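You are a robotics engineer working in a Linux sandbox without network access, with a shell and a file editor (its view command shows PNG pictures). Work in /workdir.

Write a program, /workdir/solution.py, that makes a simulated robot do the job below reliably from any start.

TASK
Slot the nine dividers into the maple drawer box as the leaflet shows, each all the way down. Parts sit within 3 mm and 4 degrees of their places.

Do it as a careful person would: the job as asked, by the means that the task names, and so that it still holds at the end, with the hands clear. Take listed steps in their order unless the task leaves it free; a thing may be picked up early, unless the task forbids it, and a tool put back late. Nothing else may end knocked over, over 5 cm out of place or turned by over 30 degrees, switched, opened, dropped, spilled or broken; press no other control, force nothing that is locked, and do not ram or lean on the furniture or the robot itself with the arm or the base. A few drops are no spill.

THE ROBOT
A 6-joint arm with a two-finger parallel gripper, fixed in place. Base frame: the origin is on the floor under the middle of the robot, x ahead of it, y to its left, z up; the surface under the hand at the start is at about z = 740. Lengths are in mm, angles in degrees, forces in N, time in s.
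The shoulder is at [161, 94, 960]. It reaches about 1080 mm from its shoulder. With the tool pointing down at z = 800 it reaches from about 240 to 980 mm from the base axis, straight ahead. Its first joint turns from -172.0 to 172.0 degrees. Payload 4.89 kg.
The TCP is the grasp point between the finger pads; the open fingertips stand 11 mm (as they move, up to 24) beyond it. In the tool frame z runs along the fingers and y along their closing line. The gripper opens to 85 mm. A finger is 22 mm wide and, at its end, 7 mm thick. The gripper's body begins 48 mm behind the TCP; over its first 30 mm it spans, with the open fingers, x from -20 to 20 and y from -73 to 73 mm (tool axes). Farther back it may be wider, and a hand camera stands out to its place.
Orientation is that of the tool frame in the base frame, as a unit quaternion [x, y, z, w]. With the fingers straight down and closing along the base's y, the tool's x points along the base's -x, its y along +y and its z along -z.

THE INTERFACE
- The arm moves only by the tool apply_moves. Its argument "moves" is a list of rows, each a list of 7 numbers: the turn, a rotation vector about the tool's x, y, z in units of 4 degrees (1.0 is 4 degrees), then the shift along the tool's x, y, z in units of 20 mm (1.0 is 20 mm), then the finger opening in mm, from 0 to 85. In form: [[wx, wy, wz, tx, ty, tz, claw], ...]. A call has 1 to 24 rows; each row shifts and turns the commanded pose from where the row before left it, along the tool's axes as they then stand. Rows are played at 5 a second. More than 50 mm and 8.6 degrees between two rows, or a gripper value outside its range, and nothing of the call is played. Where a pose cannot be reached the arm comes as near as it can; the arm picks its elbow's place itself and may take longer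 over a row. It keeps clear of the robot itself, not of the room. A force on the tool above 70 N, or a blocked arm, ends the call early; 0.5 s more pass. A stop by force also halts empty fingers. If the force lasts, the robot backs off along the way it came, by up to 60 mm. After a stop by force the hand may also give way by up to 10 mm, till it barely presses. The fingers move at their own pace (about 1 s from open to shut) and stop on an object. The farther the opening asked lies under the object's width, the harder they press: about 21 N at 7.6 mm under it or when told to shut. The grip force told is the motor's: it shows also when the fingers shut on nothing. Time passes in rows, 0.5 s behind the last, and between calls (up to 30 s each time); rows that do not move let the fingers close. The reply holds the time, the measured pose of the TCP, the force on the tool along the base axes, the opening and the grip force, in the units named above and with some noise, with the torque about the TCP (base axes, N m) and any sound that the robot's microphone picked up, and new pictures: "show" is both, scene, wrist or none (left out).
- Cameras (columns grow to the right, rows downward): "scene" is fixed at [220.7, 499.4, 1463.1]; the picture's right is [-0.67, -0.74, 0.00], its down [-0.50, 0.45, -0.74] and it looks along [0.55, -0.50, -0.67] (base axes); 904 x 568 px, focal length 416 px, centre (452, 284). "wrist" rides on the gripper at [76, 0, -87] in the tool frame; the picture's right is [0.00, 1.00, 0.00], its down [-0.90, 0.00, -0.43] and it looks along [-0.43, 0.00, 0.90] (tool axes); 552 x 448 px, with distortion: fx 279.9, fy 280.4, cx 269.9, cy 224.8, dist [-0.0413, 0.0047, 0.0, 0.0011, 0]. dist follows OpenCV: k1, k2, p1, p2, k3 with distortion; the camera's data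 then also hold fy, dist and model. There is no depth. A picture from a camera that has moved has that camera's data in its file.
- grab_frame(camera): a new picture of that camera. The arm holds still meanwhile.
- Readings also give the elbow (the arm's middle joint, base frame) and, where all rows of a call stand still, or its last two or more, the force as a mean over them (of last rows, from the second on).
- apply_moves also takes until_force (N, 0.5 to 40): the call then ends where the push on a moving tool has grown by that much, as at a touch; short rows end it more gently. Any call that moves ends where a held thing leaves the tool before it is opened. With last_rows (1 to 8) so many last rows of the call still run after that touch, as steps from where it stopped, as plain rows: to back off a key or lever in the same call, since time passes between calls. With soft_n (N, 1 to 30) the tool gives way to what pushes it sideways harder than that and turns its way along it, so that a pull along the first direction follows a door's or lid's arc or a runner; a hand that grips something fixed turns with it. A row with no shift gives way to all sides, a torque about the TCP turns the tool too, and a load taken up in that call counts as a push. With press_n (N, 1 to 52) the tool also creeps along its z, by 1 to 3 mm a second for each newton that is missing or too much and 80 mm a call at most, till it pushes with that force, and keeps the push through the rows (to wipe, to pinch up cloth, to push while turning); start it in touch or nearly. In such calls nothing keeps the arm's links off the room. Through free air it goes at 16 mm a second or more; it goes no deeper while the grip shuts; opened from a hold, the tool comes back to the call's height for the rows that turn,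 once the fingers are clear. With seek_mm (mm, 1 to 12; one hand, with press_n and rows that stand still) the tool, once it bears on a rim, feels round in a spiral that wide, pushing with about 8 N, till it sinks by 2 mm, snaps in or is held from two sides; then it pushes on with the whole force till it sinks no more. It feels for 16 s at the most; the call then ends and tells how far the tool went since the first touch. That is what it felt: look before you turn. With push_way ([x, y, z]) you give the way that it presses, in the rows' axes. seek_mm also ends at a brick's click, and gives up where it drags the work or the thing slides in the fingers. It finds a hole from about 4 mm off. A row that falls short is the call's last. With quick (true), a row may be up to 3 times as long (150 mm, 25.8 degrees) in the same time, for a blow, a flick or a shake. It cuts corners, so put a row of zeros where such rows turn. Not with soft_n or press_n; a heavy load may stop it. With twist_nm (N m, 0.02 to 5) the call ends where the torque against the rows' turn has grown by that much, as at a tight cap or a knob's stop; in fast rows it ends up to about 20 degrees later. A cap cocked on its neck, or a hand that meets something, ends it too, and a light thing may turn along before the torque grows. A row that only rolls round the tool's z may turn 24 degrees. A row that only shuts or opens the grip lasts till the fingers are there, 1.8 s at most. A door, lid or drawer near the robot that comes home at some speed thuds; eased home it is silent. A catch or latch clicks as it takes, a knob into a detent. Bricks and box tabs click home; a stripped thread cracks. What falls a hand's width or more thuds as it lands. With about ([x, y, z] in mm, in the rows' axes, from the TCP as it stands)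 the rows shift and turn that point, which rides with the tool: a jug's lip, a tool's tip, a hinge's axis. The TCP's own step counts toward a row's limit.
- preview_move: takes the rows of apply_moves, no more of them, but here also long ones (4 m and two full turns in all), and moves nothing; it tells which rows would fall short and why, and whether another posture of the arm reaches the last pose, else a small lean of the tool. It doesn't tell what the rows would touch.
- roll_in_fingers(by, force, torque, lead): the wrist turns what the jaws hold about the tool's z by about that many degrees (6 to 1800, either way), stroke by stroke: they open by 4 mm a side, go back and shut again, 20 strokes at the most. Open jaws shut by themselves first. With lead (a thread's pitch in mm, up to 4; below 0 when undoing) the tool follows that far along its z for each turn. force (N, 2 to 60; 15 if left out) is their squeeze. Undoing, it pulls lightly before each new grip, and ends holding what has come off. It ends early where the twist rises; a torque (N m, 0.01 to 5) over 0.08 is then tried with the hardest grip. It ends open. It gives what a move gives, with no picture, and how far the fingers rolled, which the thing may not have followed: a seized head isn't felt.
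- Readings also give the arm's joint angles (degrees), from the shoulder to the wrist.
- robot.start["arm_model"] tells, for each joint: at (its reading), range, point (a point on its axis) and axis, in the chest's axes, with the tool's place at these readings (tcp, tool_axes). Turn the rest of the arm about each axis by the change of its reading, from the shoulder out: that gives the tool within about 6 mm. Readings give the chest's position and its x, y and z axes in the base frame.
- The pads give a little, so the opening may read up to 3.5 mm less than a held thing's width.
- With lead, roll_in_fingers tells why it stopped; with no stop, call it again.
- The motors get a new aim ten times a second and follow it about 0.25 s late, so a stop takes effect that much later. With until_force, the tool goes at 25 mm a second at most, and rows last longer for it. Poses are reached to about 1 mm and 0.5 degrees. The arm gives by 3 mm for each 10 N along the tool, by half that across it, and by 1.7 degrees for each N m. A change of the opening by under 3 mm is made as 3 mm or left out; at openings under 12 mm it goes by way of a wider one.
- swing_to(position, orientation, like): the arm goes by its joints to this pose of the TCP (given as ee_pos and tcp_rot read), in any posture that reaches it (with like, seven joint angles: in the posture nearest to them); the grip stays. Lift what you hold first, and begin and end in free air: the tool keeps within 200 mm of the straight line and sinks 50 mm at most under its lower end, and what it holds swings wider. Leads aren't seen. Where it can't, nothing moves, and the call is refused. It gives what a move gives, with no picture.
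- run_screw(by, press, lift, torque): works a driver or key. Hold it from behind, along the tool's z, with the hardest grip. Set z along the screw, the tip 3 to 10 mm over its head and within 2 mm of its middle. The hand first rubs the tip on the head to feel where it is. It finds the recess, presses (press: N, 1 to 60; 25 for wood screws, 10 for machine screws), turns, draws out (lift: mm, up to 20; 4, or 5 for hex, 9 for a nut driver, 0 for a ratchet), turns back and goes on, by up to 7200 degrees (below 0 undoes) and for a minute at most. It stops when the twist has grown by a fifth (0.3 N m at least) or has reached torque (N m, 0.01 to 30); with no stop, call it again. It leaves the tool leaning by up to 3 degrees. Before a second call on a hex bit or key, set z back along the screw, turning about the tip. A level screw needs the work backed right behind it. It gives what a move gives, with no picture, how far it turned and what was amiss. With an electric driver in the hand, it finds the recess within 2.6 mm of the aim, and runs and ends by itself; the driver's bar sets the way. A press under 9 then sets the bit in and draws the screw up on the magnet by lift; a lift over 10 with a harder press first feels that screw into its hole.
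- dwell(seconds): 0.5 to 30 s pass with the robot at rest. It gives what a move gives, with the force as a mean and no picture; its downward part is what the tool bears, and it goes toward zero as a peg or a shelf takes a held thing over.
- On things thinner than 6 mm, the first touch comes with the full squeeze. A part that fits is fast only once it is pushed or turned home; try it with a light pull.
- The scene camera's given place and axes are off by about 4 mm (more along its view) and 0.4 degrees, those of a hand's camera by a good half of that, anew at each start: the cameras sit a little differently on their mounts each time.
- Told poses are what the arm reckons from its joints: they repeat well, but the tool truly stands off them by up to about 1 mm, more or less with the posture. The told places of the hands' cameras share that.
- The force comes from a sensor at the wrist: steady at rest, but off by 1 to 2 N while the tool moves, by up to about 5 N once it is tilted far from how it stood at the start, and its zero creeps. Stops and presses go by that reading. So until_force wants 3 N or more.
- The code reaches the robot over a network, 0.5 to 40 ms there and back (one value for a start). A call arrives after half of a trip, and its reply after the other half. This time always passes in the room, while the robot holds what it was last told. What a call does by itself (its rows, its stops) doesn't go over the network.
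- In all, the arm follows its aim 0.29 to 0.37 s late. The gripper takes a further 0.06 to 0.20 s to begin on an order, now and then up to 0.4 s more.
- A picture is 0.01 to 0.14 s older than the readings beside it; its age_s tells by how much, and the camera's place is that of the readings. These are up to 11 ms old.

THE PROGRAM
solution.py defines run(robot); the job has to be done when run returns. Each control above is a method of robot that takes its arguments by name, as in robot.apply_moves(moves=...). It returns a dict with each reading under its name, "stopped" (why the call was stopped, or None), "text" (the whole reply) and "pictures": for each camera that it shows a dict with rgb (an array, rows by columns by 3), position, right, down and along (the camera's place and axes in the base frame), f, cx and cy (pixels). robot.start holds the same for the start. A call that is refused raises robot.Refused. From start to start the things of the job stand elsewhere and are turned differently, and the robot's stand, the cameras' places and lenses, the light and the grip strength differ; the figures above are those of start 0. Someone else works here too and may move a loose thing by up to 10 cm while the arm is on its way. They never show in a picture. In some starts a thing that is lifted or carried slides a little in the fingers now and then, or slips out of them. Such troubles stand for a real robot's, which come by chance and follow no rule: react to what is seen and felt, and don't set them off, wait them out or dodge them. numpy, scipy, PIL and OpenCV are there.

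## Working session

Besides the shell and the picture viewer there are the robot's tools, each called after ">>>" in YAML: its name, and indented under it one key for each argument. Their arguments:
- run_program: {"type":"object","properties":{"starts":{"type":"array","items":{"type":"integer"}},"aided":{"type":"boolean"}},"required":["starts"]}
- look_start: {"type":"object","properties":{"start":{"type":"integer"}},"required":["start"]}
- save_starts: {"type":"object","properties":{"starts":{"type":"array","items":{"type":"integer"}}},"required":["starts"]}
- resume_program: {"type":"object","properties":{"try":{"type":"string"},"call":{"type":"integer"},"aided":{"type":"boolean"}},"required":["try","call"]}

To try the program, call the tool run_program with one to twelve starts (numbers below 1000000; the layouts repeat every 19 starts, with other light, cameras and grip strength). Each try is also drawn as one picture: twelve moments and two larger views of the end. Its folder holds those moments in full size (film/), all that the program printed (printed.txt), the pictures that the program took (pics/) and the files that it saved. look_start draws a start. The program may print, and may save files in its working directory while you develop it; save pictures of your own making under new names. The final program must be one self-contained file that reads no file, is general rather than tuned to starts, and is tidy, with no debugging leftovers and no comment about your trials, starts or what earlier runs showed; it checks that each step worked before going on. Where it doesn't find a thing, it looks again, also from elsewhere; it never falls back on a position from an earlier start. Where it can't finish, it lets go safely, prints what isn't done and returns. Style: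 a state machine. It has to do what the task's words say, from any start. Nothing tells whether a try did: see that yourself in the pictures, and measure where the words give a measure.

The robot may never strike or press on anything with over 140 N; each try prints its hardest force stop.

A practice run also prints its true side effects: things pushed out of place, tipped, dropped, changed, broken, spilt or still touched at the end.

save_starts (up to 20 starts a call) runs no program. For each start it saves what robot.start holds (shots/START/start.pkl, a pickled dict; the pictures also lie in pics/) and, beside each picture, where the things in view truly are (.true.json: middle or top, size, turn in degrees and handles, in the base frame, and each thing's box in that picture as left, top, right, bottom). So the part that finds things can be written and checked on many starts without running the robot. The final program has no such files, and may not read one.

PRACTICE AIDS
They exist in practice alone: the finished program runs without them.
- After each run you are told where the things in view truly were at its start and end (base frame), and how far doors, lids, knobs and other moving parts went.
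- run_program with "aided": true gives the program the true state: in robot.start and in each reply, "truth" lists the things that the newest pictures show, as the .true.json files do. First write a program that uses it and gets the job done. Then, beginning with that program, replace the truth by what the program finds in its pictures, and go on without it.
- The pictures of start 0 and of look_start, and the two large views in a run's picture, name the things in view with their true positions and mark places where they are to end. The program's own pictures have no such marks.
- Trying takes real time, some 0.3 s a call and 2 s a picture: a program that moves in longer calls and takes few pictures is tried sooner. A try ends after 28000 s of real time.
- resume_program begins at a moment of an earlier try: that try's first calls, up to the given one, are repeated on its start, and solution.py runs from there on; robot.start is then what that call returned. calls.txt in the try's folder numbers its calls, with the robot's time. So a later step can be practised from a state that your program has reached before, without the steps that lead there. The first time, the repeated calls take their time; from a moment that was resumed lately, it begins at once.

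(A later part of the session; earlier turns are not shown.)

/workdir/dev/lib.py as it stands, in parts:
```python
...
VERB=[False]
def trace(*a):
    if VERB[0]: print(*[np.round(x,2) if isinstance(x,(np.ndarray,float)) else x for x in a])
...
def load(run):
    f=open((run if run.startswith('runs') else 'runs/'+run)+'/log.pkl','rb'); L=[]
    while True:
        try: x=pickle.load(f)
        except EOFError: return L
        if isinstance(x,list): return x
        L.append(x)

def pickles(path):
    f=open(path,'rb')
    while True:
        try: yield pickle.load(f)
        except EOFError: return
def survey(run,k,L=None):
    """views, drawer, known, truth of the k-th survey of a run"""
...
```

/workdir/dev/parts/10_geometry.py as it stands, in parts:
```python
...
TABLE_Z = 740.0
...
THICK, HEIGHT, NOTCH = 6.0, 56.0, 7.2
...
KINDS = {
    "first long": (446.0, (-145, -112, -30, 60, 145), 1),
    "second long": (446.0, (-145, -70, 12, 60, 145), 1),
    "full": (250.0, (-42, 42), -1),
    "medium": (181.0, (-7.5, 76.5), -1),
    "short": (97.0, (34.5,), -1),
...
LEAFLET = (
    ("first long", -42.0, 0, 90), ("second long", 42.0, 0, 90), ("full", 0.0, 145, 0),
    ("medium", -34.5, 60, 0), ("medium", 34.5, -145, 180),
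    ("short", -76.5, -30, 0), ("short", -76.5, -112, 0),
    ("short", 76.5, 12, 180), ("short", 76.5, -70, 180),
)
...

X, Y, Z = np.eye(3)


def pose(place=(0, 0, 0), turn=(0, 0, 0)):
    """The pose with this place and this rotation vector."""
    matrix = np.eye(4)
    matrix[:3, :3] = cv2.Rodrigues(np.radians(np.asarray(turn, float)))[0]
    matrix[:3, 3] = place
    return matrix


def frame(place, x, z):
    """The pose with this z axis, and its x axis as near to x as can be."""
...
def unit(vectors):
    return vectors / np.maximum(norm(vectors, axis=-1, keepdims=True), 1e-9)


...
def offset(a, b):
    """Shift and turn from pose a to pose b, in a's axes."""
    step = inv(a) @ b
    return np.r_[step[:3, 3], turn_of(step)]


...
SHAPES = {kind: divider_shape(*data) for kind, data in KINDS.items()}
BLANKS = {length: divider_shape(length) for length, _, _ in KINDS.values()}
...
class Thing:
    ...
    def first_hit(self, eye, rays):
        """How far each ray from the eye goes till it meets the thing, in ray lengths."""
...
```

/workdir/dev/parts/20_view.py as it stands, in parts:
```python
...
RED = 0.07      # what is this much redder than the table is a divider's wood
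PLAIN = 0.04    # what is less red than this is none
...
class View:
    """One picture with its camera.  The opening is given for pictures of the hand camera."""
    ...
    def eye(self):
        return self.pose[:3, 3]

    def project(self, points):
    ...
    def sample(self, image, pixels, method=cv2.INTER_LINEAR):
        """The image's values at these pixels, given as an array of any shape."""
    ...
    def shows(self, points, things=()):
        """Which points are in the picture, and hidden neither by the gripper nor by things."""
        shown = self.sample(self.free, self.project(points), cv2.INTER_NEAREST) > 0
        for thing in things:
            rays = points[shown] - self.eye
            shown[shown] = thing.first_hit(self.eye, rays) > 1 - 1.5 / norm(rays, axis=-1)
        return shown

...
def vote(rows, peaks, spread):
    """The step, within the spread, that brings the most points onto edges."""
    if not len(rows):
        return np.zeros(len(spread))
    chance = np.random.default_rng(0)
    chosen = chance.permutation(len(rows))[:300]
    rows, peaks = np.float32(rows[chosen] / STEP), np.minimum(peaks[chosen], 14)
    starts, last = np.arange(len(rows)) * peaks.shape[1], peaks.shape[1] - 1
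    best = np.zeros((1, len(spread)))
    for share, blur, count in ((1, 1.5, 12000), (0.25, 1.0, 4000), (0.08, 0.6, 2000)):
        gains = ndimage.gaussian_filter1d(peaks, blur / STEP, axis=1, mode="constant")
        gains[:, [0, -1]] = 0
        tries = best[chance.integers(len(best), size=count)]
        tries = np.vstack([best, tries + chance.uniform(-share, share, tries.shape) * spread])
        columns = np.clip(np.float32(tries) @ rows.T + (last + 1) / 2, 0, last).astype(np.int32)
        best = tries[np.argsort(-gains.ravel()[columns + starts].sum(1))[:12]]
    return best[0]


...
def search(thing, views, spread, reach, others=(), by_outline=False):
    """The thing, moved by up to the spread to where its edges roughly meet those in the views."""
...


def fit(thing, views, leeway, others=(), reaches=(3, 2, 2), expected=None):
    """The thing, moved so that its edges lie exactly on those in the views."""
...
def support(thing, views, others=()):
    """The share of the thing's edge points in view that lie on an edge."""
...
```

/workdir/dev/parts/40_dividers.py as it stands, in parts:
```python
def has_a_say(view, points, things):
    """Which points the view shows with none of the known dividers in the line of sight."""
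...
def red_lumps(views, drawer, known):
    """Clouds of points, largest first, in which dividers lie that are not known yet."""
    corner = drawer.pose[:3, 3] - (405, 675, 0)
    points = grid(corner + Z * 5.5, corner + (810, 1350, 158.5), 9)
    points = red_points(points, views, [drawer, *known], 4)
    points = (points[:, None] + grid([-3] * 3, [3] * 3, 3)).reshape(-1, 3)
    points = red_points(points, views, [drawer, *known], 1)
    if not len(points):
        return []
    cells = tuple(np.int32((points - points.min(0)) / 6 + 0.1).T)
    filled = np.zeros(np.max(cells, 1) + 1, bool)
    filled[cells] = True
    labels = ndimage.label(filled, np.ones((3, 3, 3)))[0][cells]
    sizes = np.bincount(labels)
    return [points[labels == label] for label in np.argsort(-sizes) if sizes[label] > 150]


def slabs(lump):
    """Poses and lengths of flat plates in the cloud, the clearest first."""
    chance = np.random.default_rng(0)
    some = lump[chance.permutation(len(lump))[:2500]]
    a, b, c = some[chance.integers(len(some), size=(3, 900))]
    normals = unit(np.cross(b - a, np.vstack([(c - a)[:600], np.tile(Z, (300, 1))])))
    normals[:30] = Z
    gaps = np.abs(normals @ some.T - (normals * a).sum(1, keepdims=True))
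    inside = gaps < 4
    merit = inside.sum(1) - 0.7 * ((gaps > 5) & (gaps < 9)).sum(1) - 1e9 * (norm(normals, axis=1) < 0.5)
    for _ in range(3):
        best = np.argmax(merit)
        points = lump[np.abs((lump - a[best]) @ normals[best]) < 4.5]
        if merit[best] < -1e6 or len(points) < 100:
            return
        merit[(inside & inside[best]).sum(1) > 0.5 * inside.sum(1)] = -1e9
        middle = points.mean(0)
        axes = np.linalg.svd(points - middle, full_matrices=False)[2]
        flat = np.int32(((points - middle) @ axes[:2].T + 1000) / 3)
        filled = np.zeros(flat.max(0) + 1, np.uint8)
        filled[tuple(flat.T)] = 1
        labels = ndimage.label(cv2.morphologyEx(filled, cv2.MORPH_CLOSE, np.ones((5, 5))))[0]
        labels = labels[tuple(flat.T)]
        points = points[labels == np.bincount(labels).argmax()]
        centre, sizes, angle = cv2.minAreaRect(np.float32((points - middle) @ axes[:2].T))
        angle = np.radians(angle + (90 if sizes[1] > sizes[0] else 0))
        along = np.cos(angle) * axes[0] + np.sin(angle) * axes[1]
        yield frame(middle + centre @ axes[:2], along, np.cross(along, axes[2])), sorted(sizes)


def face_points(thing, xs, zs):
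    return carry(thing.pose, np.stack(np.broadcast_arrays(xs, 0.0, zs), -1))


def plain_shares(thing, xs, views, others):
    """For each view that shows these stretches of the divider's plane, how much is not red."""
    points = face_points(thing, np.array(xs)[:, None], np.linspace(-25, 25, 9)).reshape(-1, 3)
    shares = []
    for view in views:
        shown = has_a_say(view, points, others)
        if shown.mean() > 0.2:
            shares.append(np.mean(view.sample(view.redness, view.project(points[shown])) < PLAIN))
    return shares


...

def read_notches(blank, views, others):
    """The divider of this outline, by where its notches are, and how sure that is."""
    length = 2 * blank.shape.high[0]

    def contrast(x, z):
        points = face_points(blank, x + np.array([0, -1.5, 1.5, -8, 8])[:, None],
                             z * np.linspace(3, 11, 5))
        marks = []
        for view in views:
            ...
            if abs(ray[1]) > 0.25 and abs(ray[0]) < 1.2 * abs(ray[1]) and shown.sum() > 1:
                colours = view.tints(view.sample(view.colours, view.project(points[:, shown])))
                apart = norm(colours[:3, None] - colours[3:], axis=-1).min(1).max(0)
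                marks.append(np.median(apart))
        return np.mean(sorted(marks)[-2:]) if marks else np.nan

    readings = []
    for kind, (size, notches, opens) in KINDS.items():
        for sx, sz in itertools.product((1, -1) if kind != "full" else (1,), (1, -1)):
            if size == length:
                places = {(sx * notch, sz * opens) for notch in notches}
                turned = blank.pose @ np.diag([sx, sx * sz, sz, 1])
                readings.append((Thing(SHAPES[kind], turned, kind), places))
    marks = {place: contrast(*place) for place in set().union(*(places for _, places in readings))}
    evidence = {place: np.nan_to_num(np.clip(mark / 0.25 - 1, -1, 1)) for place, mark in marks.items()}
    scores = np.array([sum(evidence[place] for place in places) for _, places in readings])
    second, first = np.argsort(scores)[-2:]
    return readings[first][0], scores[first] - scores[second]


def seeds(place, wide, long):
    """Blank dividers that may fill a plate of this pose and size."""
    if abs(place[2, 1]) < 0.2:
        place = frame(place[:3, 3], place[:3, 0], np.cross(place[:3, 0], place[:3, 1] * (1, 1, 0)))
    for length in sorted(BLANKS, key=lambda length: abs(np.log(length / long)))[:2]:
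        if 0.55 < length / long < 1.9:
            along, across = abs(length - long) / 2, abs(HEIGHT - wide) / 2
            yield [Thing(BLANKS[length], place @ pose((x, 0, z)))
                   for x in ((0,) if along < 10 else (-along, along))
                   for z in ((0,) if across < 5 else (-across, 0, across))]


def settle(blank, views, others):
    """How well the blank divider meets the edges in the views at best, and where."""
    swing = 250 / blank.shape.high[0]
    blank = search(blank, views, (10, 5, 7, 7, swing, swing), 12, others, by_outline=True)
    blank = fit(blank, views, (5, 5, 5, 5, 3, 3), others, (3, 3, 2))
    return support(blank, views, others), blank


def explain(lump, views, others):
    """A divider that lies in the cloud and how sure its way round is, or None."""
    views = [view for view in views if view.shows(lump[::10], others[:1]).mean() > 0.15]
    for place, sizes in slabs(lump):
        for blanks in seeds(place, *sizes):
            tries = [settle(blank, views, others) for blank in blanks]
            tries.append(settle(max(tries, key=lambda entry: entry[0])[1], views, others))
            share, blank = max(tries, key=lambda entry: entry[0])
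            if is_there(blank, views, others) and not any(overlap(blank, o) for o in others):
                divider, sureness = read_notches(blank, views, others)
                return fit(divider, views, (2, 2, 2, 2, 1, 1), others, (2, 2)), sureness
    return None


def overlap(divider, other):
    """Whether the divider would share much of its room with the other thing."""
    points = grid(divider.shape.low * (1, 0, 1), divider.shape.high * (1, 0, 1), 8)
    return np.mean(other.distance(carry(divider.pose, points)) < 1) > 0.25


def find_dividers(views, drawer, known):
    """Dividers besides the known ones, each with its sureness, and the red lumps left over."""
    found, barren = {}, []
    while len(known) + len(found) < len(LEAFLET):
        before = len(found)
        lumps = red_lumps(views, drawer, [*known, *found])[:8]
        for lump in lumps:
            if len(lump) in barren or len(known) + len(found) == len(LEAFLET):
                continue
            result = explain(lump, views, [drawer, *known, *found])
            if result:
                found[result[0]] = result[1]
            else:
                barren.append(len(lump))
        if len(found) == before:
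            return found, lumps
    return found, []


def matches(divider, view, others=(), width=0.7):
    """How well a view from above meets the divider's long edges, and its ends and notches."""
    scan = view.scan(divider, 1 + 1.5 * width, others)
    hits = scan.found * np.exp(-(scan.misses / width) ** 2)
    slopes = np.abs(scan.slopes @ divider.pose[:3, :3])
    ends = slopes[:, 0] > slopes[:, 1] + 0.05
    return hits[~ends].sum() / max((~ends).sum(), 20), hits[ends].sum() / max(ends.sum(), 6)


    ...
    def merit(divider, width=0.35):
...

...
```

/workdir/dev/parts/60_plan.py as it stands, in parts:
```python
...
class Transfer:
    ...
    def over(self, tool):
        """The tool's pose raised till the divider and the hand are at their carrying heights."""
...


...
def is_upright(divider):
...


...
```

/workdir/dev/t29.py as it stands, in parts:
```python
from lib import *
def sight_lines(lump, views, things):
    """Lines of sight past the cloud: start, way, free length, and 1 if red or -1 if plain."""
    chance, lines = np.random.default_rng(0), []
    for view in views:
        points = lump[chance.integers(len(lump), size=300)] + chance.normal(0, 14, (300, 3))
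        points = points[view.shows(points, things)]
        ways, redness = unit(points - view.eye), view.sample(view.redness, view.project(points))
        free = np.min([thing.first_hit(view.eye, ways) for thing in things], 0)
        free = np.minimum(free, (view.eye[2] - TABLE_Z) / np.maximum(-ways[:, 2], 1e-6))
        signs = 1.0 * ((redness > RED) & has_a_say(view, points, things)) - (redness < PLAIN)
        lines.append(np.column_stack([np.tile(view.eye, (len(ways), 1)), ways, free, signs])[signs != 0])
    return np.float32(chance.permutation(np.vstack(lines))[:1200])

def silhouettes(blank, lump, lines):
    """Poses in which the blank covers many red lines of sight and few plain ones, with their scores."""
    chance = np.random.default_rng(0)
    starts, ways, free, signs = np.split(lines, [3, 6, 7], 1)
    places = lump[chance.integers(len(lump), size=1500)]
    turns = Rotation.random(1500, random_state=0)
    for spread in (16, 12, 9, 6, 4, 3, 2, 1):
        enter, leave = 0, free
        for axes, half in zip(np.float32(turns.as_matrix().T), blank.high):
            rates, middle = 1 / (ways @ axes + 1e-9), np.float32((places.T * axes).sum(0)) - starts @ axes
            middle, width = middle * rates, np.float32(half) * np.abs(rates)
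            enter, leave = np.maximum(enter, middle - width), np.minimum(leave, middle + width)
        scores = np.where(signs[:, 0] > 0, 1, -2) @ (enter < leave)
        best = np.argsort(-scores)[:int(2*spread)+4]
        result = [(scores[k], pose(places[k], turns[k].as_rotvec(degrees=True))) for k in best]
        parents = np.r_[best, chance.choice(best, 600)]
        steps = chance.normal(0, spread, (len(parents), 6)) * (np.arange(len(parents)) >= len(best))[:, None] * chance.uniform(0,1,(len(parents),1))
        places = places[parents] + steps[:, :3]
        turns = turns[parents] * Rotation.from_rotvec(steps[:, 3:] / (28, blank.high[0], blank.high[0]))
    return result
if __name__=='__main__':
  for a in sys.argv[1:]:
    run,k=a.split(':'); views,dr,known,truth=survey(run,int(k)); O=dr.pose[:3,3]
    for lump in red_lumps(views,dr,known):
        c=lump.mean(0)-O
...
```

```bash
cd /workdir && ls runs | tr '\n' ' '; echo; ls runs/*/surveys.pkl | wc -l; df -h /workdir | tail -1; cat dev/t28.py dev/logger.py dev/t11.py
```

```text
002_start1 004_start0 005_start0 006_start0 007_start0 008_start0 008_start1 008_start2 008_start3 008_start4 008_start8 009_start10 009_start11 009_start12 009_start13 009_start5 009_start6 009_start7 009_start9 010_start0 010_start1 010_start13 010_start16 010_start17 010_start18 010_start2 010_start3 010_start4 010_start5 010_start8 010_start9 011_start0 012_start0 012_start18 013_start0 013_start12 013_start13 013_start17 013_start18 013_start5 013_start6 013_start9 014_start13 014_start17 014_start18 014_start5 015_start101 015_start102 015_start103 015_start104 015_start105 015_start106 015_start107 015_start108 015_start109 015_start110 015_start111 015_start112 016_start201 016_start202 016_start203 016_start204 016_start205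 016_start206 016_start207 016_start208 016_start209 016_start210 016_start211 016_start212 017_start301 017_start302 017_start303 017_start304 017_start305 017_start306 017_start307 017_start308 017_start309 017_start310 017_start311 017_start312 
17
/dev/vda        252G  8.4G   73G  11% /
"""t28 run k : rerun the k-th survey; list found, missed; picture of the views round the missed one"""
from lib import *
views,dr,known,truth=survey(sys.argv[1],int(sys.argv[2])); t0=time.time()
found,lumps=find_dividers(views,dr,known); O=dr.pose[:3,3]
print(len(views),'views',len(known),'known',round(time.time()-t0),'s')
for t in truth:
    ds=[d for d in [*known,*found] if norm(d.pose[:3,3]-t['centre'])<4]
    if not ds or t['tilt']>3:
        print('FOUND' if ds else 'MISSED',t['name'],np.array(t['centre'])-O,t['yaw'],t['tilt'],np.array(t['foot_top_z'])-740,[(d.kind,offset(dr.pose,d.pose),found.get(d)) for d in ds])
        c=np.array(t['centre'],float)
for d in found:
    if all(norm(d.pose[:3,3]-t['centre'])>4 for t in truth): print('FALSE',d.kind,offset(dr.pose,d.pose))
print([(len(l),(l.mean(0)-O).round()) for l in lumps])
ims=[]
for v in views:
    if v.shows(c[None])[0]:
        im=draw(v,list(found),1,2,[dr,*known]); u=v.project(c); h=int(90*280/norm(v.eye-c))
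        for l in lumps:
            if norm(l.mean(0)-c)<150 and len(sys.argv)>3:
                for q in v.project(l[::7]): cv2.circle(im,(int(q[0]),int(q[1])),0,(255,255,0),-1)
        im=cv2.resize(cv2.getRectSubPix(im,(2*h,2*h),tuple(map(float,u))),(260,260),interpolation=cv2.INTER_CUBIC); cv2.putText(im,str(v.n),(3,14),0,.5,(0,0,255),1); ims.append(im)
cv2.imwrite('v/t.png',mont(ims[-12:],6))


# ---- development only
import pickle as _pickle, traceback as _tb
def truth_of(reply, thing):
    ts=[t for t in reply.get('truth',[]) if 'divider' in t['name'] and t['size'][0]==2*thing.shape.high[0]]
    if not ts: return ''
    t=min(ts,key=lambda t:norm(t['centre']-thing.pose[:3,3])); rise=abs(thing.pose[2,0])*t['size'][0]
    return f"| err {np.round(thing.pose[:3,3]-t['centre'],1)} rise {rise:.0f}/{t['foot_top_z'][1]-t['foot_top_z'][0]-56:.0f} yaw {t['yaw']} tilt {t['tilt']}"
_run = run
_n = [0]; _init, _find = View.__init__, find_dividers
def _init2(self, *a): _init(self, *a); self.n = _n[0]
def _find2(views, drawer, known, *a):
    with open('surveys.pkl', 'ab') as f: _pickle.dump(dict(views=[(v.n, v.pose) for v in views], drawer=drawer.pose, known=[(k.kind, k.pose) for k in known]), f)
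    return _find(views, drawer, known, *a)
View.__init__, find_dividers = _init2, _find2
class _Logged:
    def __init__(self, robot):
        self._r = robot; self.start = robot.start; self.Refused = robot.Refused; self.file = open('log.pkl', 'wb'); _pickle.dump(('start', {}, robot.start), self.file)
    def __getattr__(self, name):
        def call(**kw):
            r = getattr(self._r, name)(**kw); _pickle.dump((name, kw, r), self.file); _n[0] += 1; return r
        return call
def run(robot):
    r = _Logged(robot)
    try: _run(r)
    except Exception: print('CRASH', _tb.format_exc())
    print('cpu',round(__import__('time').process_time()),'MB',__import__('resource').getrusage(0).ru_maxrss//1024)
    r.file.close()
    open('trace.txt', 'w').write('\n'.join(_TRACE))
from lib import *
class R: pass
REL=[('first long',-173,0,90),('second long',-209,0,-90),('full',-35,290,0),('medium',-35,390,0),('medium',-35,340,0),('short',45,-410,0),('short',45,-355,0),('short',-105,-410,0),('short',-105,-355,0)]
def world(k):
    r=R(); r.start=pickle.load(open(f'shots/{k}/start.pkl','rb')); arm=Arm(r)
    tr=json.load(open(glob.glob(f'shots/{k}/pics/*scene.true.json')[0])); tr=tr if isinstance(tr,list) else tr['things']
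    B=truth_box(tr); dr=Thing(DRAWER,B)
    return arm,dr,[Thing(SHAPES[a],B@pose((x,y,33),Z*t),a) for a,x,y,t in REL]
def tell(P,T):
    if T is None: return 'NONE'
    a,b=T.over(T.pick),T.over(T.goal@T.hold); c=P.course(T,a,b); h=T.hold
    return f"{T.purpose.name[:3]}{h[0,3]:.0f}/{np.degrees(np.arcsin(h[0,2])):.0f}/b{28-h[2,3]:.0f}/{c[0]:.0f},{c[1]}/{T.level:.0f}/r{min(P.arm.room(a),P.arm.room(b)):.0f}"
if __name__=='__main__':
  for k in map(int,sys.argv[1:]) if len(sys.argv)>1 else range(19):
    arm,dr,loose=world(k); stands=list(loose); seated=[]; out=[]; t0=time.time()
    for step in range(9):
        d=loose.pop(0); P=Planner(arm,dr,loose+seated,stands,[]); T=P.seating(d,step)
        if T is None:
            T=P.righting(d,step); out.append(tell(P,T)+'>')
            if T: T=P.seating(d.at(T.goal),step)
        out.append(tell(P,T)); seated.append(d.at(seats(dr,step)[0]))
    print(k,dr.pose[:2,3],*out,round(time.time()-t0,1))
```

```bash
cd /workdir && cp -r dev/parts dev/parts_v017 && python3 - <<'EOF'
import re
p='dev/parts/40_dividers.py'; s=open(p).read()
a=s.index('def slabs(lump):'); b=s.index('def face_points')
s=s[:a]+'''def sight_lines(lump, views, things):
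    """Lines of sight past the cloud: start, way, free length, and their worth if covered."""
    lines = []
    for view in views:
        points = CHANCE.normal(CHANCE.choice(lump, 300), 14)
        points = points[view.shows(points, things)]
        ways, redness = unit(points - view.eye), view.sample(view.redness, view.project(points))
        free = np.min([(view.eye[2] - TABLE_Z) / np.maximum(-ways[:, 2], 1e-6),
                       *(thing.first_hit(view.eye, ways) for thing in things)], 0)
        worth = ((redness > RED) & has_a_say(view, points, things)) - 2 * (redness < PLAIN)
        starts = np.broadcast_to(view.eye, ways.shape)
        lines.append(np.column_stack([starts, ways, free, worth])[worth != 0])
    return np.float32(CHANCE.permutation(np.vstack(lines))[:1200])


def silhouette(blank, lump, lines):
    """The most that the blank can cover of red lines of sight but not of plain ones, and how."""
    starts, ways, free, worth = np.split(lines, [3, 6, 7], 1)
    places, turns = CHANCE.choice(lump, 1500), Rotation.from_quat(CHANCE.normal(size=(1500, 4)))
    for spread in (16, 12, 9, 6, 4, 3, 2, 1, 0):
        enter, leave = 0, free
        for axes, half in zip(np.float32(turns.as_matrix().T), np.float32(blank.high)):
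            rates = 1 / (ways @ axes + 1e-9)
            middle = (np.float32(places.T * axes).sum(0) - starts @ axes) * rates
            enter = np.maximum(enter, middle - half * np.abs(rates))
            leave = np.minimum(leave, middle + half * np.abs(rates))
        scores = worth[:, 0] @ (enter < leave)
        best = np.argsort(-scores)[:2 * spread + 4]
        parents = np.r_[best, CHANCE.choice(best, 600)]
        steps = CHANCE.normal(0, spread, (len(parents), 6)) * CHANCE.random((len(parents), 1))
        steps[:len(best)] = 0
        places = places[parents] + steps[:, :3]
        turns = turns[parents] * Rotation.from_rotvec(steps[:, 3:] / blank.high[[2, 0, 0]])
    return scores.max(), Thing(blank, pose(places[0], turns[0].as_rotvec(degrees=True)))


'''+s[b:]
a=s.index('def plain_shares'); b=s.index('def read_notches')
s=s[:a]+'''def plain_shares(thing, xs, views, others, counts):
    """For each view that counts at these stretches of the divider's plane, how much is not red."""
    points = face_points(thing, np.array(xs)[:, None], np.linspace(-25, 25, 9)).reshape(-1, 3)
    shares = []
    for view in views:
        shown = counts(view, points, others)
        if shown.mean() > 0.2:
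            shares.append(np.mean(view.sample(view.redness, view.project(points[shown])) < PLAIN))
    return shares


def is_there(thing, views, others):
    """Whether the views show red wood all over the divider's face, and none beyond its ends."""
    end = thing.shape.high[0]
    beyond = [(end + 4, end + 7), (end + 13, end + 16)] if 2 * end < max(BLANKS) else []
    for way in (-1, 1):
        for xs in (np.linspace(0, end - 3, 16), (end - 6, end - 3)):
            shares = plain_shares(thing, way * np.array(xs), views, others, View.shows)
            if len(shares) < 2 or np.percentile(shares, 70) > 0.3:
                return False
        for xs in beyond:
            shares = plain_shares(thing, way * np.array(xs), views, others, has_a_say)
            if len(shares) > 1 and max(shares) < 0.6:
                return False
    return support(thing, views, others) > 0.6


'''+s[b:]
a=s.index('def seeds('); b=s.index('def overlap')
s=s[:a]+'''def settle(blank, views, others):
    """How well the blank divider meets the edges in the views at best, and where."""
    swing, tries = 250 / blank.shape.high[0], [blank]
    for _ in range(2):
        tries.append(search(tries[-1], views, (10, 5, 7, 7, swing, swing), 12, others, True))
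        tries[-1] = fit(tries[-1], views, (5, 5, 5, 5, 3, 3), others, (3, 3, 2))
    tries[0] = fit(blank, views, (5, 5, 5, 5, 3, 3), others, (4, 3, 2, 2))
    return max(tries, key=lambda thing: support(thing, views, others))


def explain(lump, views, others, lengths):
    """A divider of one of these lengths that lies in the cloud and how sure its way round is."""
    views = [view for view in views if view.shows(lump[::10], others[:1]).mean() > 0.15]
    lines = sight_lines(lump, views, others)
    guesses = [silhouette(BLANKS[length], lump, lines) for length in lengths for _ in range(2)]
    for score, guess in sorted(guesses, key=lambda entry: -entry[0])[:3]:
        blank = score > 10 and settle(guess, views, others)
        trace("guess", score, 2 * guess.shape.high[0], offset(others[0].pose, (blank or guess).pose), blank and (support(blank, views, others), is_there(blank, views, others))) #dev
        if blank and is_there(blank, views, others) and not any(overlap(blank, o) for o in others):
            divider, sureness = read_notches(blank, views, others)
            return {fit(divider, views, (2, 2, 2, 2, 1, 1), others, (2, 2)): sureness}
    return {}


'''+s[b:]
a=s.index('def find_dividers'); b=s.index('def matches')
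s=s[:a]+'''def missing_lengths(dividers):
    needed = collections.Counter(KINDS[kind][0] for kind, *_ in LEAFLET)
    return list(needed - collections.Counter(KINDS[divider.kind][0] for divider in dividers))


def find_dividers(views, drawer, known):
    """Dividers besides the known ones, each with its sureness, and the red lumps left over."""
    found, tried = {}, collections.Counter()
    while missing_lengths([*known, *found]):
        lumps = red_lumps(views, drawer, [*known, *found])[:8]
        fresh = [lump for lump in lumps if tried[len(lump)] < 2]
        if not fresh:
            return found, lumps
        for lump in fresh:
            tried[len(lump)] += 1
            dividers = [*known, *found]
            found |= explain(lump, views, [drawer, *dividers], missing_lengths(dividers))
    return found, []


'''+s[b:]
open(p,'w').write(s)
p='dev/parts/10_geometry.py'; s=open(p).read()
s=s.replace("X, Y, Z = np.eye(3)\n","X, Y, Z = np.eye(3)\nCHANCE = np.random.default_rng(0)\n")
open(p,'w').write(s)
p='dev/parts/20_view.py'; s=open(p).read()
s=s.replace("    chance = np.random.default_rng(0)\n","").replace("chance.","CHANCE.")
open(p,'w').write(s)
EOF
cat > dev/t30.py <<'EOF'
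"""t30 [run:k ...] : rerun surveys; count found, compare with truth where there is one"""
from lib import *
import os
args=[a for a in sys.argv[1:] if a!='-v']; VERB[0]='-v' in sys.argv
todo=[]
for a in args or sorted(os.path.basename(os.path.dirname(p)) for p in glob.glob('runs/*/surveys.pkl')):
    if ':' in a: todo.append((a.split(':')[0],int(a.split(':')[1])))
    else:
        for p in sorted(glob.glob(f'runs/{a}/surveys.pkl')):
            run=p.split('/')[1]; todo+=[(run,k) for k in range(len(list(pickles(p))))]
last=None
for run,k in todo:
    if run!=last: L=None; L=load(run); last=run
    views=None; views,dr,known,truth=survey(run,k,L); t0=time.time()
    found,lumps=find_dividers(views,dr,known); O=dr.pose[:3,3]
    odd=[(d.kind,offset(dr.pose,d.pose).round(),round(found[d],1)) for d in found if not is_upright(d) or found[d]<0.8]
    false=[(d.kind,offset(dr.pose,d.pose).round()) for d in found if truth and all(norm(d.pose[:3,3]-t['centre'])>4 for t in truth)]
    print(run,k,len(views),'views',len(known),'+',len(found),'OK' if len(known)+len(found)==9 else 'MISSING',round(time.time()-t0),'s',odd or '',('FALSE',false) if false else '',[(len(l),(l.mean(0)-O).round()) for l in lumps] or '',flush=True)
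EOF
export OMP_NUM_THREADS=1 OPENBLAS_NUM_THREADS=1; (python3 dev/t30.py '017*' > v/a.txt 2>&1 &) ; timeout 560 python3 dev/t30.py '016*' '014*' > v/b.txt 2>&1; cat v/a.txt v/b.txt | cut -c1-250
```

```text
017_start301 0 14 views 0 + 9 OK 18 s   
017_start302 0 14 views 0 + 7 MISSING 22 s   [(43393, array([-190.,    2.,   42.])), (3843, array([ 272., -143.,   48.])), (629, array([ 349., -423.,   36.])), (189, array([232., -14.,  36.]))]
017_start303 0 14 views 0 + 7 MISSING 26 s   [(39767, array([-194.,   -3.,   39.])), (3948, array([313.,  45.,  48.])), (1499, array([ 365., -440.,   17.])), (225, array([-149.,  127.,   76.])), (164, array([295., 173.,  36.]))]
017_start303 1 14 views 2 + 7 OK 12 s   
017_start304 0 14 views 0 + 7 MISSING 25 s   [(34270, array([-192.,   -4.,   40.])), (2190, array([276., -54.,  49.]))]
017_start305 0 14 views 0 + 9 OK 24 s   
017_start306 0 14 views 0 + 7 MISSING 28 s   [(38839, array([-188.,   -5.,   36.])), (2170, array([250.,  32.,  50.])), (306, array([-153., -109.,   85.])), (159, array([ 254., -112.,  116.]))]
017_start307 0 14 views 0 + 7 MISSING 24 s   [(39206, array([-191.,   -4.,   38.])), (3744, array([321.,  24.,  48.])), (498, array([ 341., -453.,   18.])), (497, array([-155.,  -64.,   89.])), (156, array([291., 151.,  36.]))]
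017_start307 1 14 views 4 + 5 OK 7 s   
017_start307 2 14 views 5 + 4 OK 8 s [('short', array([  85., -389.,   18.,  -88.,   12.,   18.]), np.float32(1.8))]  
017_start307 3 18 views 5 + 4 OK 8 s [('short', array([  85., -389.,   19.,  -88.,   11.,   18.]), np.float32(1.8))]  
017_start308 0 14 views 0 + 7 MISSING 26 s   [(40057, array([-193.,   -2.,   40.])), (3281, array([257., -34.,  48.])), (1837, array([-137.,    4.,   21.])), (517, array([199., 105.,  20.])), (229, array([-215., -162.,  116.])), (189, array([ 359., -
017_start309 0 14 views 0 + 7 MISSING 26 s   [(31653, array([-192.,   -5.,   37.])), (2878, array([234.,  72.,  49.])), (605, array([-136., -115.,   26.])), (520, array([-136.,  121.,   24.])), (432, array([ 342., -485.,   45.])), (192, array([269., 
017_start309 1 14 views 7 + 2 OK 5 s   
017_start310 0 14 views 0 + 4 MISSING 19 s   [(34165, array([-193.,   -4.,   39.])), (23102, array([-46., 336.,  36.])), (2849, array([253., -28.,  49.])), (1555, array([-136.,    1.,   24.])), (424, array([-187.,  185.,  135.]))]
017_start310 1 14 views 0 + 8 MISSING 20 s   [(18381, array([-171.,  -10.,   41.])), (2764, array([253., -29.,  49.]))]
017_start310 2 14 views 3 + 6 OK 10 s   
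017_start310 3 14 views 6 + 3 OK 5 s [('short', array([ -11., -215.,   81., -137.,  -17.,   45.]), np.float32(1.8))]  
017_start310 4 18 views 6 + 3 OK 7 s [('short', array([ 384., -577.,   37., -102.,  102.,  -48.]), np.float64(0.0)), ('short', array([ -11., -215.,   81., -136.,  -17.,   45.]), np.float32(1.7))]  
017_start310 5 14 views 8 + 1 OK 2 s [('short', array([ -11., -215.,   81., -135.,  -16.,   46.]), np.float32(1.8))]  
017_start310 6 46 views 8 + 1 OK 4 s [('short', array([ -11., -215.,   81., -135.,  -17.,   45.]), np.float32(1.7))]  
017_start310 7 14 views 8 + 1 OK 2 s [('short', array([ -11., -215.,   81., -136.,  -17.,   45.]), np.float32(1.7))]  
017_start310 8 18 views 8 + 1 OK 3 s [('short', array([ -11., -215.,   81., -135.,  -17.,   45.]), np.float32(1.7))]  
017_start311 0 14 views 0 + 9 OK 21 s   
017_start311 1 14 views 4 + 5 OK 6 s   
017_start311 2 14 views 8 + 1 OK 1 s   
017_start312 0 14 views 0 + 7 MISSING 22 s [('short', array([  45., -410.,   33.,   -0.,   -0.,   -0.]), np.float32(0.8))]  [(38223, array([-192.,    0.,   42.])), (2990, array([226., -87.,  48.])), (1785, array([-136.,   19.,   26.]))]
016_start207 0 14 views 0 + 7 MISSING 27 s [('short', array([  45., -410.,   34.,   -0.,    0.,   -0.]), np.float32(0.6))]  [(38460, array([-192.,    2.,   43.])), (3541, array([ 271., -143.,   49.])), (755, array([-136.,  114.,   28.])), (716, array
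016_start207 1 22 views 0 + 7 MISSING 32 s   [(30990, array([-193.,    2.,   40.])), (15614, array([ 349., -548.,   53.])), (3176, array([ 271., -142.,   49.])), (2414, array([-137.,  -11.,   26.]))]
016_start207 2 14 views 3 + 6 OK 9 s [('medium', array([ -35.,   60.,   41., -180.,    0.,   -1.]), np.float64(0.0))]  
016_start207 3 26 views 3 + 6 OK 18 s [('medium', array([ -35.,   61.,   40., -179.,    0.,   -0.]), np.float64(0.0))]  
016_start207 4 14 views 3 + 6 OK 10 s [('medium', array([-34.,  60.,  41., 180.,  -0.,   1.]), np.float64(0.0))]  
016_start207 5 26 views 3 + 6 OK 24 s [('medium', array([ -34.,   61.,   40., -179.,    0.,   -0.]), np.float64(0.0))]  
016_start207 6 14 views 3 + 6 OK 11 s [('short', array([  45., -410.,   33.,   -0.,    0.,   -0.]), np.float32(0.7)), ('medium', array([-35.,  60.,  41.,  -0.,  -0.,  -0.]), np.float64(0.0))]  
016_start207 7 30 views 3 + 6 OK 15 s [('medium', array([-34.,  60.,  40.,  -0.,  -0.,  -0.]), np.float64(0.0))]  
016_start207 8 14 views 3 + 6 OK 11 s [('medium', array([-34.,  60.,  41.,   0.,  -0.,  -0.]), np.float64(0.0))]  
016_start207 9 26 views 3 + 6 OK 15 s [('medium', array([-34.,  60.,  40.,   1.,  -0.,  -0.]), np.float64(0.0)), ('short', array([  45., -410.,   33.,   -0.,   -0.,   -0.]), np.float32(0.7))]  
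016_start207 10 14 views 3 + 6 OK 16 s [('medium', array([-34.,  60.,  41.,  -0.,  -0.,  -0.]), np.float64(0.0))]  
016_start207 11 26 views 3 + 6 OK 13 s [('medium', array([-34.,  60.,  40.,   0.,  -0.,  -0.]), np.float64(0.0))]  
016_start208 0 14 views 0 + 8 MISSING 26 s   [(14376, array([-211.,   -1.,   32.])), (3631, array([313.,  44.,  48.])), (183, array([-180.,    5.,   85.]))]
016_start208 1 14 views 0 + 9 OK 13 s [('first long', array([-28.,  -0.,  77.,  73.,  72.,  67.]), np.float32(3.7))]  
016_start208 2 26 views 0 + 9 OK 21 s [('first long', array([-28.,  -0.,  76.,  71.,  71.,  68.]), np.float32(3.5))]  
016_start208 3 14 views 2 + 7 OK 9 s   
016_start208 4 26 views 2 + 7 OK 10 s   
016_start208 5 14 views 3 + 6 OK 7 s [('medium', array([-32., 177.,  87.,  32.,   7.,  -0.]), np.float32(3.8))]  
016_start208 6 18 views 3 + 6 OK 8 s [('medium', array([-32., 177.,  87.,  32.,   7.,  -0.]), np.float32(3.8))]  
016_start208 7 14 views 1 + 8 OK 14 s   
016_start208 8 14 views 1 + 8 OK 13 s  ('FALSE', [('second long', array([44., -3., 36.,  1., -3., 91.]))]) 
016_start208 9 14 views 1 + 8 OK 13 s   
016_start209 0 14 views 0 + 7 MISSING 17 s   [(34852, array([-192.,   -4.,   39.])), (2390, array([276., -54.,  49.]))]
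016_start209 1 14 views 0 + 9 OK 12 s [('first long', array([-53.,  -1.,  77.,  72.,  72.,  67.]), np.float32(3.7))]  
016_start209 2 18 views 0 + 9 OK 15 s [('first long', array([-53.,  -1.,  76.,  72.,  72.,  67.]), np.float32(3.6))]  
016_start209 3 14 views 0 + 9 OK 12 s [('first long', array([-53.,  -1.,  77.,  72.,  72.,  67.]), np.float32(3.8))]  
016_start209 4 18 views 0 + 8 MISSING 20 s [('first long', array([-53.,  -1.,  77.,  72.,  72.,  67.]), np.float32(3.6))]  [(16247, array([-213.,    4.,   30.])), (5447, array([ 352., -526.,   49.])), (2306, array([276., -53.,  49.])), (384, array([ 
016_start209 5 14 views 2 + 7 OK 8 s   
016_start209 6 14 views 4 + 5 OK 6 s [('medium', array([  36.,   17.,   71.,  -25.,   87., -100.]), np.float32(3.5))]  
016_start209 7 26 views 4 + 5 OK 13 s [('medium', array([  36.,   17.,   70.,  -25.,   86., -100.]), np.float32(3.5))]  
016_start209 8 14 views 6 + 3 OK 5 s [('short', array([   4., -180.,   46.,  -40.,   84.,  -40.]), np.float32(1.6))]  
016_start209 9 26 views 6 + 3 OK 9 s [('short', array([   4., -180.,   45.,  -40.,   84.,  -40.]), np.float32(1.7))]  
016_start209 10 14 views 8 + 1 OK 2 s [('short', array([   4., -180.,   46.,  -40.,   84.,  -40.]), np.float32(0.7))]  
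016_start209 11 50 views 8 + 1 OK 12 s [('short', array([   4., -180.,   46.,  -40.,   84.,  -40.]), np.float32(1.6))]  
016_start209 12 14 views 8 + 1 OK 2 s [('short', array([   4., -180.,   46.,  -40.,   84.,  -40.]), np.float32(0.4))]  
016_start209 13 50 views 8 + 1 OK 5 s [('short', array([   4., -180.,   45.,  -40.,   84.,  -40.]), np.float32(1.4))]  
016_start211 0 14 views 0 + 7 MISSING 25 s [('medium', array([-35., 340.,  33.,   1.,  -0.,  -0.]), np.float32(0.5))]  [(38869, array([-194.,  -10.,   38.])), (2169, array([250.,  33.,  50.])), (1629, array([ 348., -449.,   21.])), (563, array([-137.
016_start211 1 18 views 0 + 7 MISSING 33 s   [(38892, array([-194.,  -10.,   38.])), (1863, array([251.,  33.,  50.])), (1629, array([ 348., -449.,   21.])), (639, array([-137.,  147.,   23.])), (346, array([-136., -107.,   24.])), (277, array([-21.,
016_start211 2 14 views 0 + 9 OK 16 s [('first long', array([-16.,   0.,  77.,  73.,  73.,  67.]), np.float32(3.7))]  
```

```bash
cd /workdir && python3 - <<'EOF'
old=open('dev/parts_v017/40_dividers.py').read()
p='dev/parts/40_dividers.py'; s=open(p).read()
slabs=old[old.index('def slabs(lump):'):old.index('def face_points')].replace("    chance = np.random.default_rng(0)\n","").replace("chance.","CHANCE.")
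slabs=slabs.replace('''    merit = inside.sum(1) - 0.7 * ((gaps > 5) & (gaps < 9)).sum(1) - 1e9 * (norm(normals, axis=1) < 0.5)
''','''    merit = inside.sum(1) - 0.7 * ((gaps > 5) & (gaps < 9)).sum(1)
    merit[norm(normals, axis=1) < 0.5] = -1e9
''')
s=s.replace('def sight_lines(', slabs+'''def guesses_by_slabs(lump, lengths):
    """Groups of blank dividers that may fill the plates in the cloud."""
    for place, (wide, long) in slabs(lump):
        if abs(place[2, 1]) < 0.2:
            level = np.cross(place[:3, 0], place[:3, 1] * (1, 1, 0))
            place = frame(place[:3, 3], place[:3, 0], level)
        for length in sorted(lengths, key=lambda length: abs(np.log(length / long)))[:2]:
            if 0.55 < length / long < 1.9:
                along, across = abs(length - long) / 2, abs(HEIGHT - wide) / 2
                yield [Thing(BLANKS[length], place @ pose((x, 0, z)))
                       for x in ((0,) if along < 10 else (-along, along))
                       for z in ((0,) if across < 5 else (-across, 0, across))]


def sight_lines(''')
s=s.replace('def face_points', '''def guesses_by_silhouettes(lump, lengths, views, others):
    """Blank dividers that may cause the cloud, also where it does not have their shape."""
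    lines = sight_lines(lump, views, others)
    guesses = [silhouette(BLANKS[length], lump, lines) for length in lengths * 2]
    guesses.sort(key=lambda entry: -entry[0])
    return [[guess] for score, guess in guesses[:3] if score > 10]


def face_points''')
a=s.index('def settle('); b=s.index('def overlap')
s=s[:a]+old[old.index('def settle('):old.index('def explain(')]+'''def explain(lump, views, others, lengths, thorough):
    """A divider of one of these lengths in the cloud, if any, and how sure its way round is."""
    views = [view for view in views if view.shows(lump[::10], others[:1]).mean() > 0.15]
    for blanks in (guesses_by_silhouettes(lump, lengths, views, others) if thorough and views
                   else guesses_by_slabs(lump, lengths)):
        tries = [settle(blank, views, others) for blank in blanks]
        tries.append(settle(max(tries, key=lambda entry: entry[0])[1], views, others))
        share, blank = max(tries, key=lambda entry: entry[0])
        trace("guess", thorough, share, 2 * blank.shape.high[0], offset(others[0].pose, blank.pose), is_there(blank, views, others)) #dev
        if (share > 0.6 and is_there(blank, views, others)
                and not any(overlap(blank, other) for other in others)):
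            divider, sureness = read_notches(blank, views, others)
            return {fit(divider, views, (2, 2, 2, 2, 1, 1), others, (2, 2)): sureness}
    return {}


'''+s[b:]
s=s.replace('''                return False
    return support(thing, views, others) > 0.6
''','''                return False
    return True
''')
a=s.index('def find_dividers'); b=s.index('def matches')
s=s[:a]+'''def find_dividers(views, drawer, known):
    """Dividers besides the known ones, each with its sureness, and the red lumps left over."""
    found, tried = {}, collections.Counter()
    while missing_lengths([*known, *found]):
        lumps = red_lumps(views, drawer, [*known, *found])[:8]
        attempt = min((tried[len(lump)] for lump in lumps), default=3)
        if attempt == 3:
            return found, lumps
        for lump in lumps:
            if tried[len(lump)] == attempt:
                tried[len(lump)] += 1
                lengths = missing_lengths([*known, *found])
                found |= explain(lump, views, [drawer, *known, *found], lengths, attempt > 0)
    return found, []


'''+s[b:]
s=s.replace("corner + (810, 1350, 158.5)","corner + (630, 1350, 158.5)")
s=s.replace('''        for sx, sz in itertools.product((1, -1) if kind != "full" else (1,), (1, -1)):
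            if size == length:
                places = {(sx * notch, sz * opens) for notch in notches}
                turned = blank.pose @ np.diag([sx, sx * sz, sz, 1])
                readings.append((Thing(SHAPES[kind], turned, kind), places))
''','''        for flip in FLIPS[:2] if kind == "full" else FLIPS:
            if size == length:
                places = {(flip[0, 0] * notch, flip[2, 2] * opens) for notch in notches}
                readings.append((Thing(SHAPES[kind], blank.pose @ flip, kind), places))
''')
open(p,'w').write(s)
p='dev/parts/10_geometry.py'; s=open(p).read()
s=s.replace("CHANCE = np.random.default_rng(0)\n","FLIPS = [np.diag([x, x * z, z, 1.0]) for x in (1, -1) for z in (1, -1)]     # keep an outline\nCHANCE = np.random.default_rng(0)\n")
open(p,'w').write(s)
EOF
export OMP_NUM_THREADS=1 OPENBLAS_NUM_THREADS=1; (python3 dev/t30.py '017*' '016_start211' > v/a.txt 2>&1 &) ; timeout 570 python3 dev/t30.py '016_start20*' '014*' > v/b.txt 2>&1; cat v/a.txt v/b.txt | grep -v "OK [0-9]* s   $" | sed 's/array//g; s/np.float[0-9]*//g; s/  */ /g' | cut -c1-170; cat v/a.txt v/b.txt | wc -l
```

```text
017_start301 0 14 views 0 + 9 OK 8 s [('medium', ([-175., 20., 75., 123., 123., 10.]), (0.7))] 
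017_start307 0 14 views 0 + 9 OK 10 s [('medium', ([-178., 15., 75., 126., 126., 4.]), (0.2))] 
017_start307 2 14 views 5 + 4 OK 5 s [('short', ([ 85., -389., 18., -88., 11., 18.]), (1.4))] 
017_start307 3 18 views 5 + 4 OK 6 s [('short', ([ 84., -389., 16., -90., 7., 14.]), (0.4))] 
017_start309 0 14 views 0 + 9 OK 10 s [('medium', ([-178., -27., 75., 126., 126., 3.]), (0.5))] 
017_start310 0 14 views 0 + 9 OK 9 s [('medium', ([-178., -27., 75., 126., 125., 3.]), (1.0))] 
017_start310 3 14 views 6 + 3 OK 3 s [('short', ([ -11., -215., 81., -137., -17., 45.]), (1.8))] 
017_start310 4 18 views 6 + 3 OK 6 s [('short', ([ -11., -215., 81., -136., -17., 45.]), (1.7))] 
017_start310 5 14 views 8 + 1 OK 4 s [('short', ([ -11., -215., 81., -135., -16., 46.]), (1.8))] 
017_start310 6 46 views 8 + 1 OK 4 s [('short', ([ -11., -215., 81., -135., -17., 45.]), (1.7))] 
017_start310 7 14 views 8 + 1 OK 2 s [('short', ([ -11., -215., 81., -136., -17., 45.]), (1.7))] 
017_start310 8 18 views 8 + 1 OK 4 s [('short', ([ -11., -215., 81., -135., -17., 45.]), (1.7))] 
016_start211 0 14 views 0 + 9 OK 11 s [('medium', ([-35., 340., 33., 1., -0., -0.]), (0.5))] 
016_start211 1 18 views 0 + 9 OK 12 s [('medium', ([-179., 4., 75., -126., 126., -2.]), (1.8))] ('FALSE', [('medium', ([-179., 4., 75., -126., 126., -2.]))]) 
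016_start211 2 14 views 0 + 9 OK 13 s [('first long', ([-16., 0., 77., 73., 73., 67.]), (3.7))] 
016_start211 3 18 views 0 + 9 OK 38 s [('first long', ([-16., 0., 77., 73., 73., 67.]), (3.5))] 
016_start211 7 14 views 4 + 5 OK 6 s [('medium', ([-37., 181., 76., 75., -45., -53.]), (3.7))] 
016_start211 8 18 views 4 + 5 OK 10 s [('medium', ([-37., 181., 74., 81., -48., -51.]), (3.6))] 
016_start211 9 14 views 4 + 5 OK 7 s [('medium', ([-37., 182., 76., 75., -45., -53.]), (3.7))] 
016_start211 10 18 views 4 + 5 OK 8 s [('medium', ([-37., 182., 73., 81., -48., -51.]), (3.6))] 
016_start211 11 14 views 7 + 2 OK 2 s [('short', ([ 1., -44., 15., 62., -77., -78.]), (1.5))] 
016_start211 12 18 views 7 + 2 OK 2 s [('short', ([ 1., -44., 15., 62., -77., -78.]), (1.4))] 
016_start211 13 14 views 8 + 1 OK 1 s [('short', ([ 1., -44., 15., 62., -77., -78.]), (1.5))] 
016_start211 14 18 views 8 + 1 OK 2 s [('short', ([ 1., -44., 15., 63., -77., -78.]), (1.2))] 
016_start211 15 14 views 8 + 1 OK 1 s [('short', ([ 1., -44., 15., 62., -77., -78.]), (1.5))] 
016_start211 16 18 views 8 + 1 OK 2 s [('short', ([ 1., -44., 15., 62., -77., -78.]), (1.2))] 
016_start207 0 14 views 0 + 9 OK 12 s [('first long', ([-173., 0., 34., -0., -0., 90.]), (0.5)), ('short', ([ 45., -410., 34., -0., 0., -0.]), (0.7))] 
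016_start207 1 22 views 0 + 9 OK 15 s [('first long', ([-173., 0., 34., -0., -0., 90.]), (0.3))] 
016_start207 2 14 views 3 + 6 OK 10 s [('medium', ([-35., 60., 41., 0., -0., -0.]), (0.0))] 
016_start207 3 26 views 3 + 6 OK 14 s [('medium', ([-35., 60., 40., 1., -0., -0.]), (0.0))] 
016_start207 4 14 views 3 + 6 OK 9 s [('medium', ([-34., 60., 41., 180., -0., 1.]), (0.0))] 
016_start207 5 26 views 3 + 6 OK 11 s [('medium', ([-35., 61., 40., 1., -0., -0.]), (0.0))] 
016_start207 6 14 views 3 + 6 OK 13 s [('short', ([ 45., -410., 33., -0., 0., -0.]), (0.6)), ('medium', ([-34., 60., 41., 180., -0., 1.]), (0.0))] 
016_start207 7 30 views 3 + 6 OK 10 s [('medium', ([-34., 60., 40., 0., -0., -0.]), (0.0))] 
016_start207 8 14 views 3 + 6 OK 9 s [('medium', ([-34., 60., 41., 0., -0., -0.]), (0.0))] 
016_start207 9 26 views 3 + 6 OK 16 s [('medium', ([ -34., 61., 40., -179., 0., -0.]), (0.0))] 
016_start207 10 14 views 3 + 6 OK 9 s [('medium', ([-34., 60., 41., -0., -0., -0.]), (0.0))] 
016_start207 11 26 views 3 + 5 MISSING 16 s [(1207, ([-88., 60., 44.])), (1206, ([-1., 60., 42.]))]
016_start208 1 14 views 0 + 9 OK 24 s [('first long', ([-28., -0., 77., 73., 72., 67.]), (3.7))] 
016_start208 2 26 views 0 + 9 OK 16 s [('first long', ([-28., -0., 76., 71., 71., 68.]), (3.5))] 
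016_start208 5 14 views 3 + 6 OK 5 s [('medium', ([-32., 177., 87., 32., 7., -0.]), (3.8))] 
016_start208 6 18 views 3 + 6 OK 8 s [('medium', ([-32., 177., 87., 32., 7., -0.]), (3.8))] 
016_start208 9 14 views 1 + 8 OK 6 s ('FALSE', [('second long', ([43., -1., 34., 2., 1., 90.]))]) 
016_start209 1 14 views 0 + 9 OK 20 s [('first long', ([-53., -1., 77., 72., 72., 67.]), (3.8))] 
016_start209 2 18 views 0 + 9 OK 16 s [('first long', ([-53., -1., 76., 72., 72., 67.]), (3.6))] 
016_start209 3 14 views 0 + 9 OK 23 s [('first long', ([-53., -1., 77., 72., 72., 67.]), (3.8))] 
016_start209 4 18 views 0 + 9 OK 28 s [('first long', ([-53., -1., 77., 72., 72., 67.]), (3.6))] 
016_start209 6 14 views 4 + 5 OK 12 s [('medium', ([ 36., 17., 71., -25., 87., -100.]), (3.5))] 
016_start209 7 26 views 4 + 5 OK 6 s [('medium', ([ 36., 17., 70., -25., 86., -100.]), (3.5))] 
016_start209 8 14 views 6 + 3 OK 3 s [('short', ([ 4., -180., 46., -40., 84., -40.]), (1.6))] 
016_start209 9 26 views 6 + 3 OK 4 s [('short', ([ 4., -180., 45., -40., 84., -40.]), (1.7))] 
016_start209 10 14 views 8 + 1 OK 2 s [('short', ([ 4., -180., 46., -40., 84., -40.]), (0.7))] 
016_start209 11 50 views 8 + 1 OK 3 s [('short', ([ 4., -180., 46., -40., 84., -40.]), (1.6))] 
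016_start209 12 14 views 8 + 1 OK 1 s [('short', ([ 4., -180., 46., -40., 84., -40.]), (0.5))] 
016_start209 13 50 views 8 + 1 OK 3 s [('short', ([ 4., -180., 45., -40., 84., -40.]), (1.4))] 
014_start13 0 14 views 0 + 9 OK 6 s [('medium', ([-178., 11., 75., 126., 126., 3.]), (0.4))] ('FALSE', [('medium', ([-178., 11., 75., 126., 126., 3.]))]) 
014_start13 2 14 views 4 + 5 OK 4 s [('medium', ([ 1., 308., 22., -91., 17., 2.]), (2.6))] 
014_start13 3 18 views 4 + 5 OK 5 s [('medium', ([ 1., 308., 22., -91., 17., 1.]), (2.5))] 
014_start13 4 14 views 4 + 5 OK 5 s [('medium', ([ -2., 326., 23., -90., 19., 1.]), (3.0))] 
014_start13 5 18 views 4 + 5 OK 3 s [('medium', ([ -2., 326., 23., -88., 19., 1.]), (2.3))] 
87
```

```bash
cd /workdir && python3 - <<'EOF'
p='dev/parts/40_dividers.py'; s=open(p).read()
a=s.index('def is_there'); b=s.index('def read_notches')
s=s[:a]+'''def is_there(thing, views, others):
    """Whether the views show red wood all over the divider's face, and none beyond its ends."""
    def is_red(xs, counts):
        shares = plain_shares(thing, xs, views, others, counts)
        return len(shares) > 1 and np.percentile(shares, 70) < 0.3

    def is_plain(xs):
        shares = plain_shares(thing, xs, views, others, has_a_say)
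        return len(shares) < 2 or max(shares) > 0.6

    end = thing.shape.high[0]
    beyond = [(end + 4, end + 7), (end + 13, end + 16)] if 2 * end < max(BLANKS) else []
    return all(is_red(way * np.linspace(0, end - 3, 16), has_a_say)
               and is_red(way * np.array([end - 6, end - 3]), View.shows)
               and all(is_plain(way * np.array(xs)) for xs in beyond) for way in (-1, 1))


'''+s[b:]
open(p,'w').write(s)
EOF
cat > dev/f30.sh <<'EOF'
export OMP_NUM_THREADS=1 OPENBLAS_NUM_THREADS=1; python3 dev/t30.py '017*' '016_start211' > v/a.txt 2>&1 &
python3 dev/t30.py '016_start20*' '014*' > v/b.txt 2>&1; wait; cat v/a.txt v/b.txt | grep -E "MISSING|FALSE|Error| 0 14 views.*\(" | sed 's/array//g; s/np.float[0-9]*//g; s/  */ /g' | cut -c1-170; cat v/a.txt v/b.txt | wc -l
EOF
timeout 575 bash dev/f30.sh
```

```text
016_start211 0 14 views 0 + 9 OK 11 s [('medium', ([-35., 340., 33., 0., -0., -0.]), (0.5))] 
016_start207 0 14 views 0 + 9 OK 10 s [('first long', ([-173., 0., 34., -0., -0., 90.]), (0.5)), ('short', ([ 45., -410., 34., -0., 0., -0.]), (0.7))] 
016_start207 11 26 views 3 + 5 MISSING 14 s [(1207, ([-88., 60., 44.])), (1206, ([-1., 60., 42.]))]
016_start208 9 14 views 1 + 8 OK 5 s ('FALSE', [('second long', ([43., -1., 34., 2., 1., 90.]))]) 
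87
```

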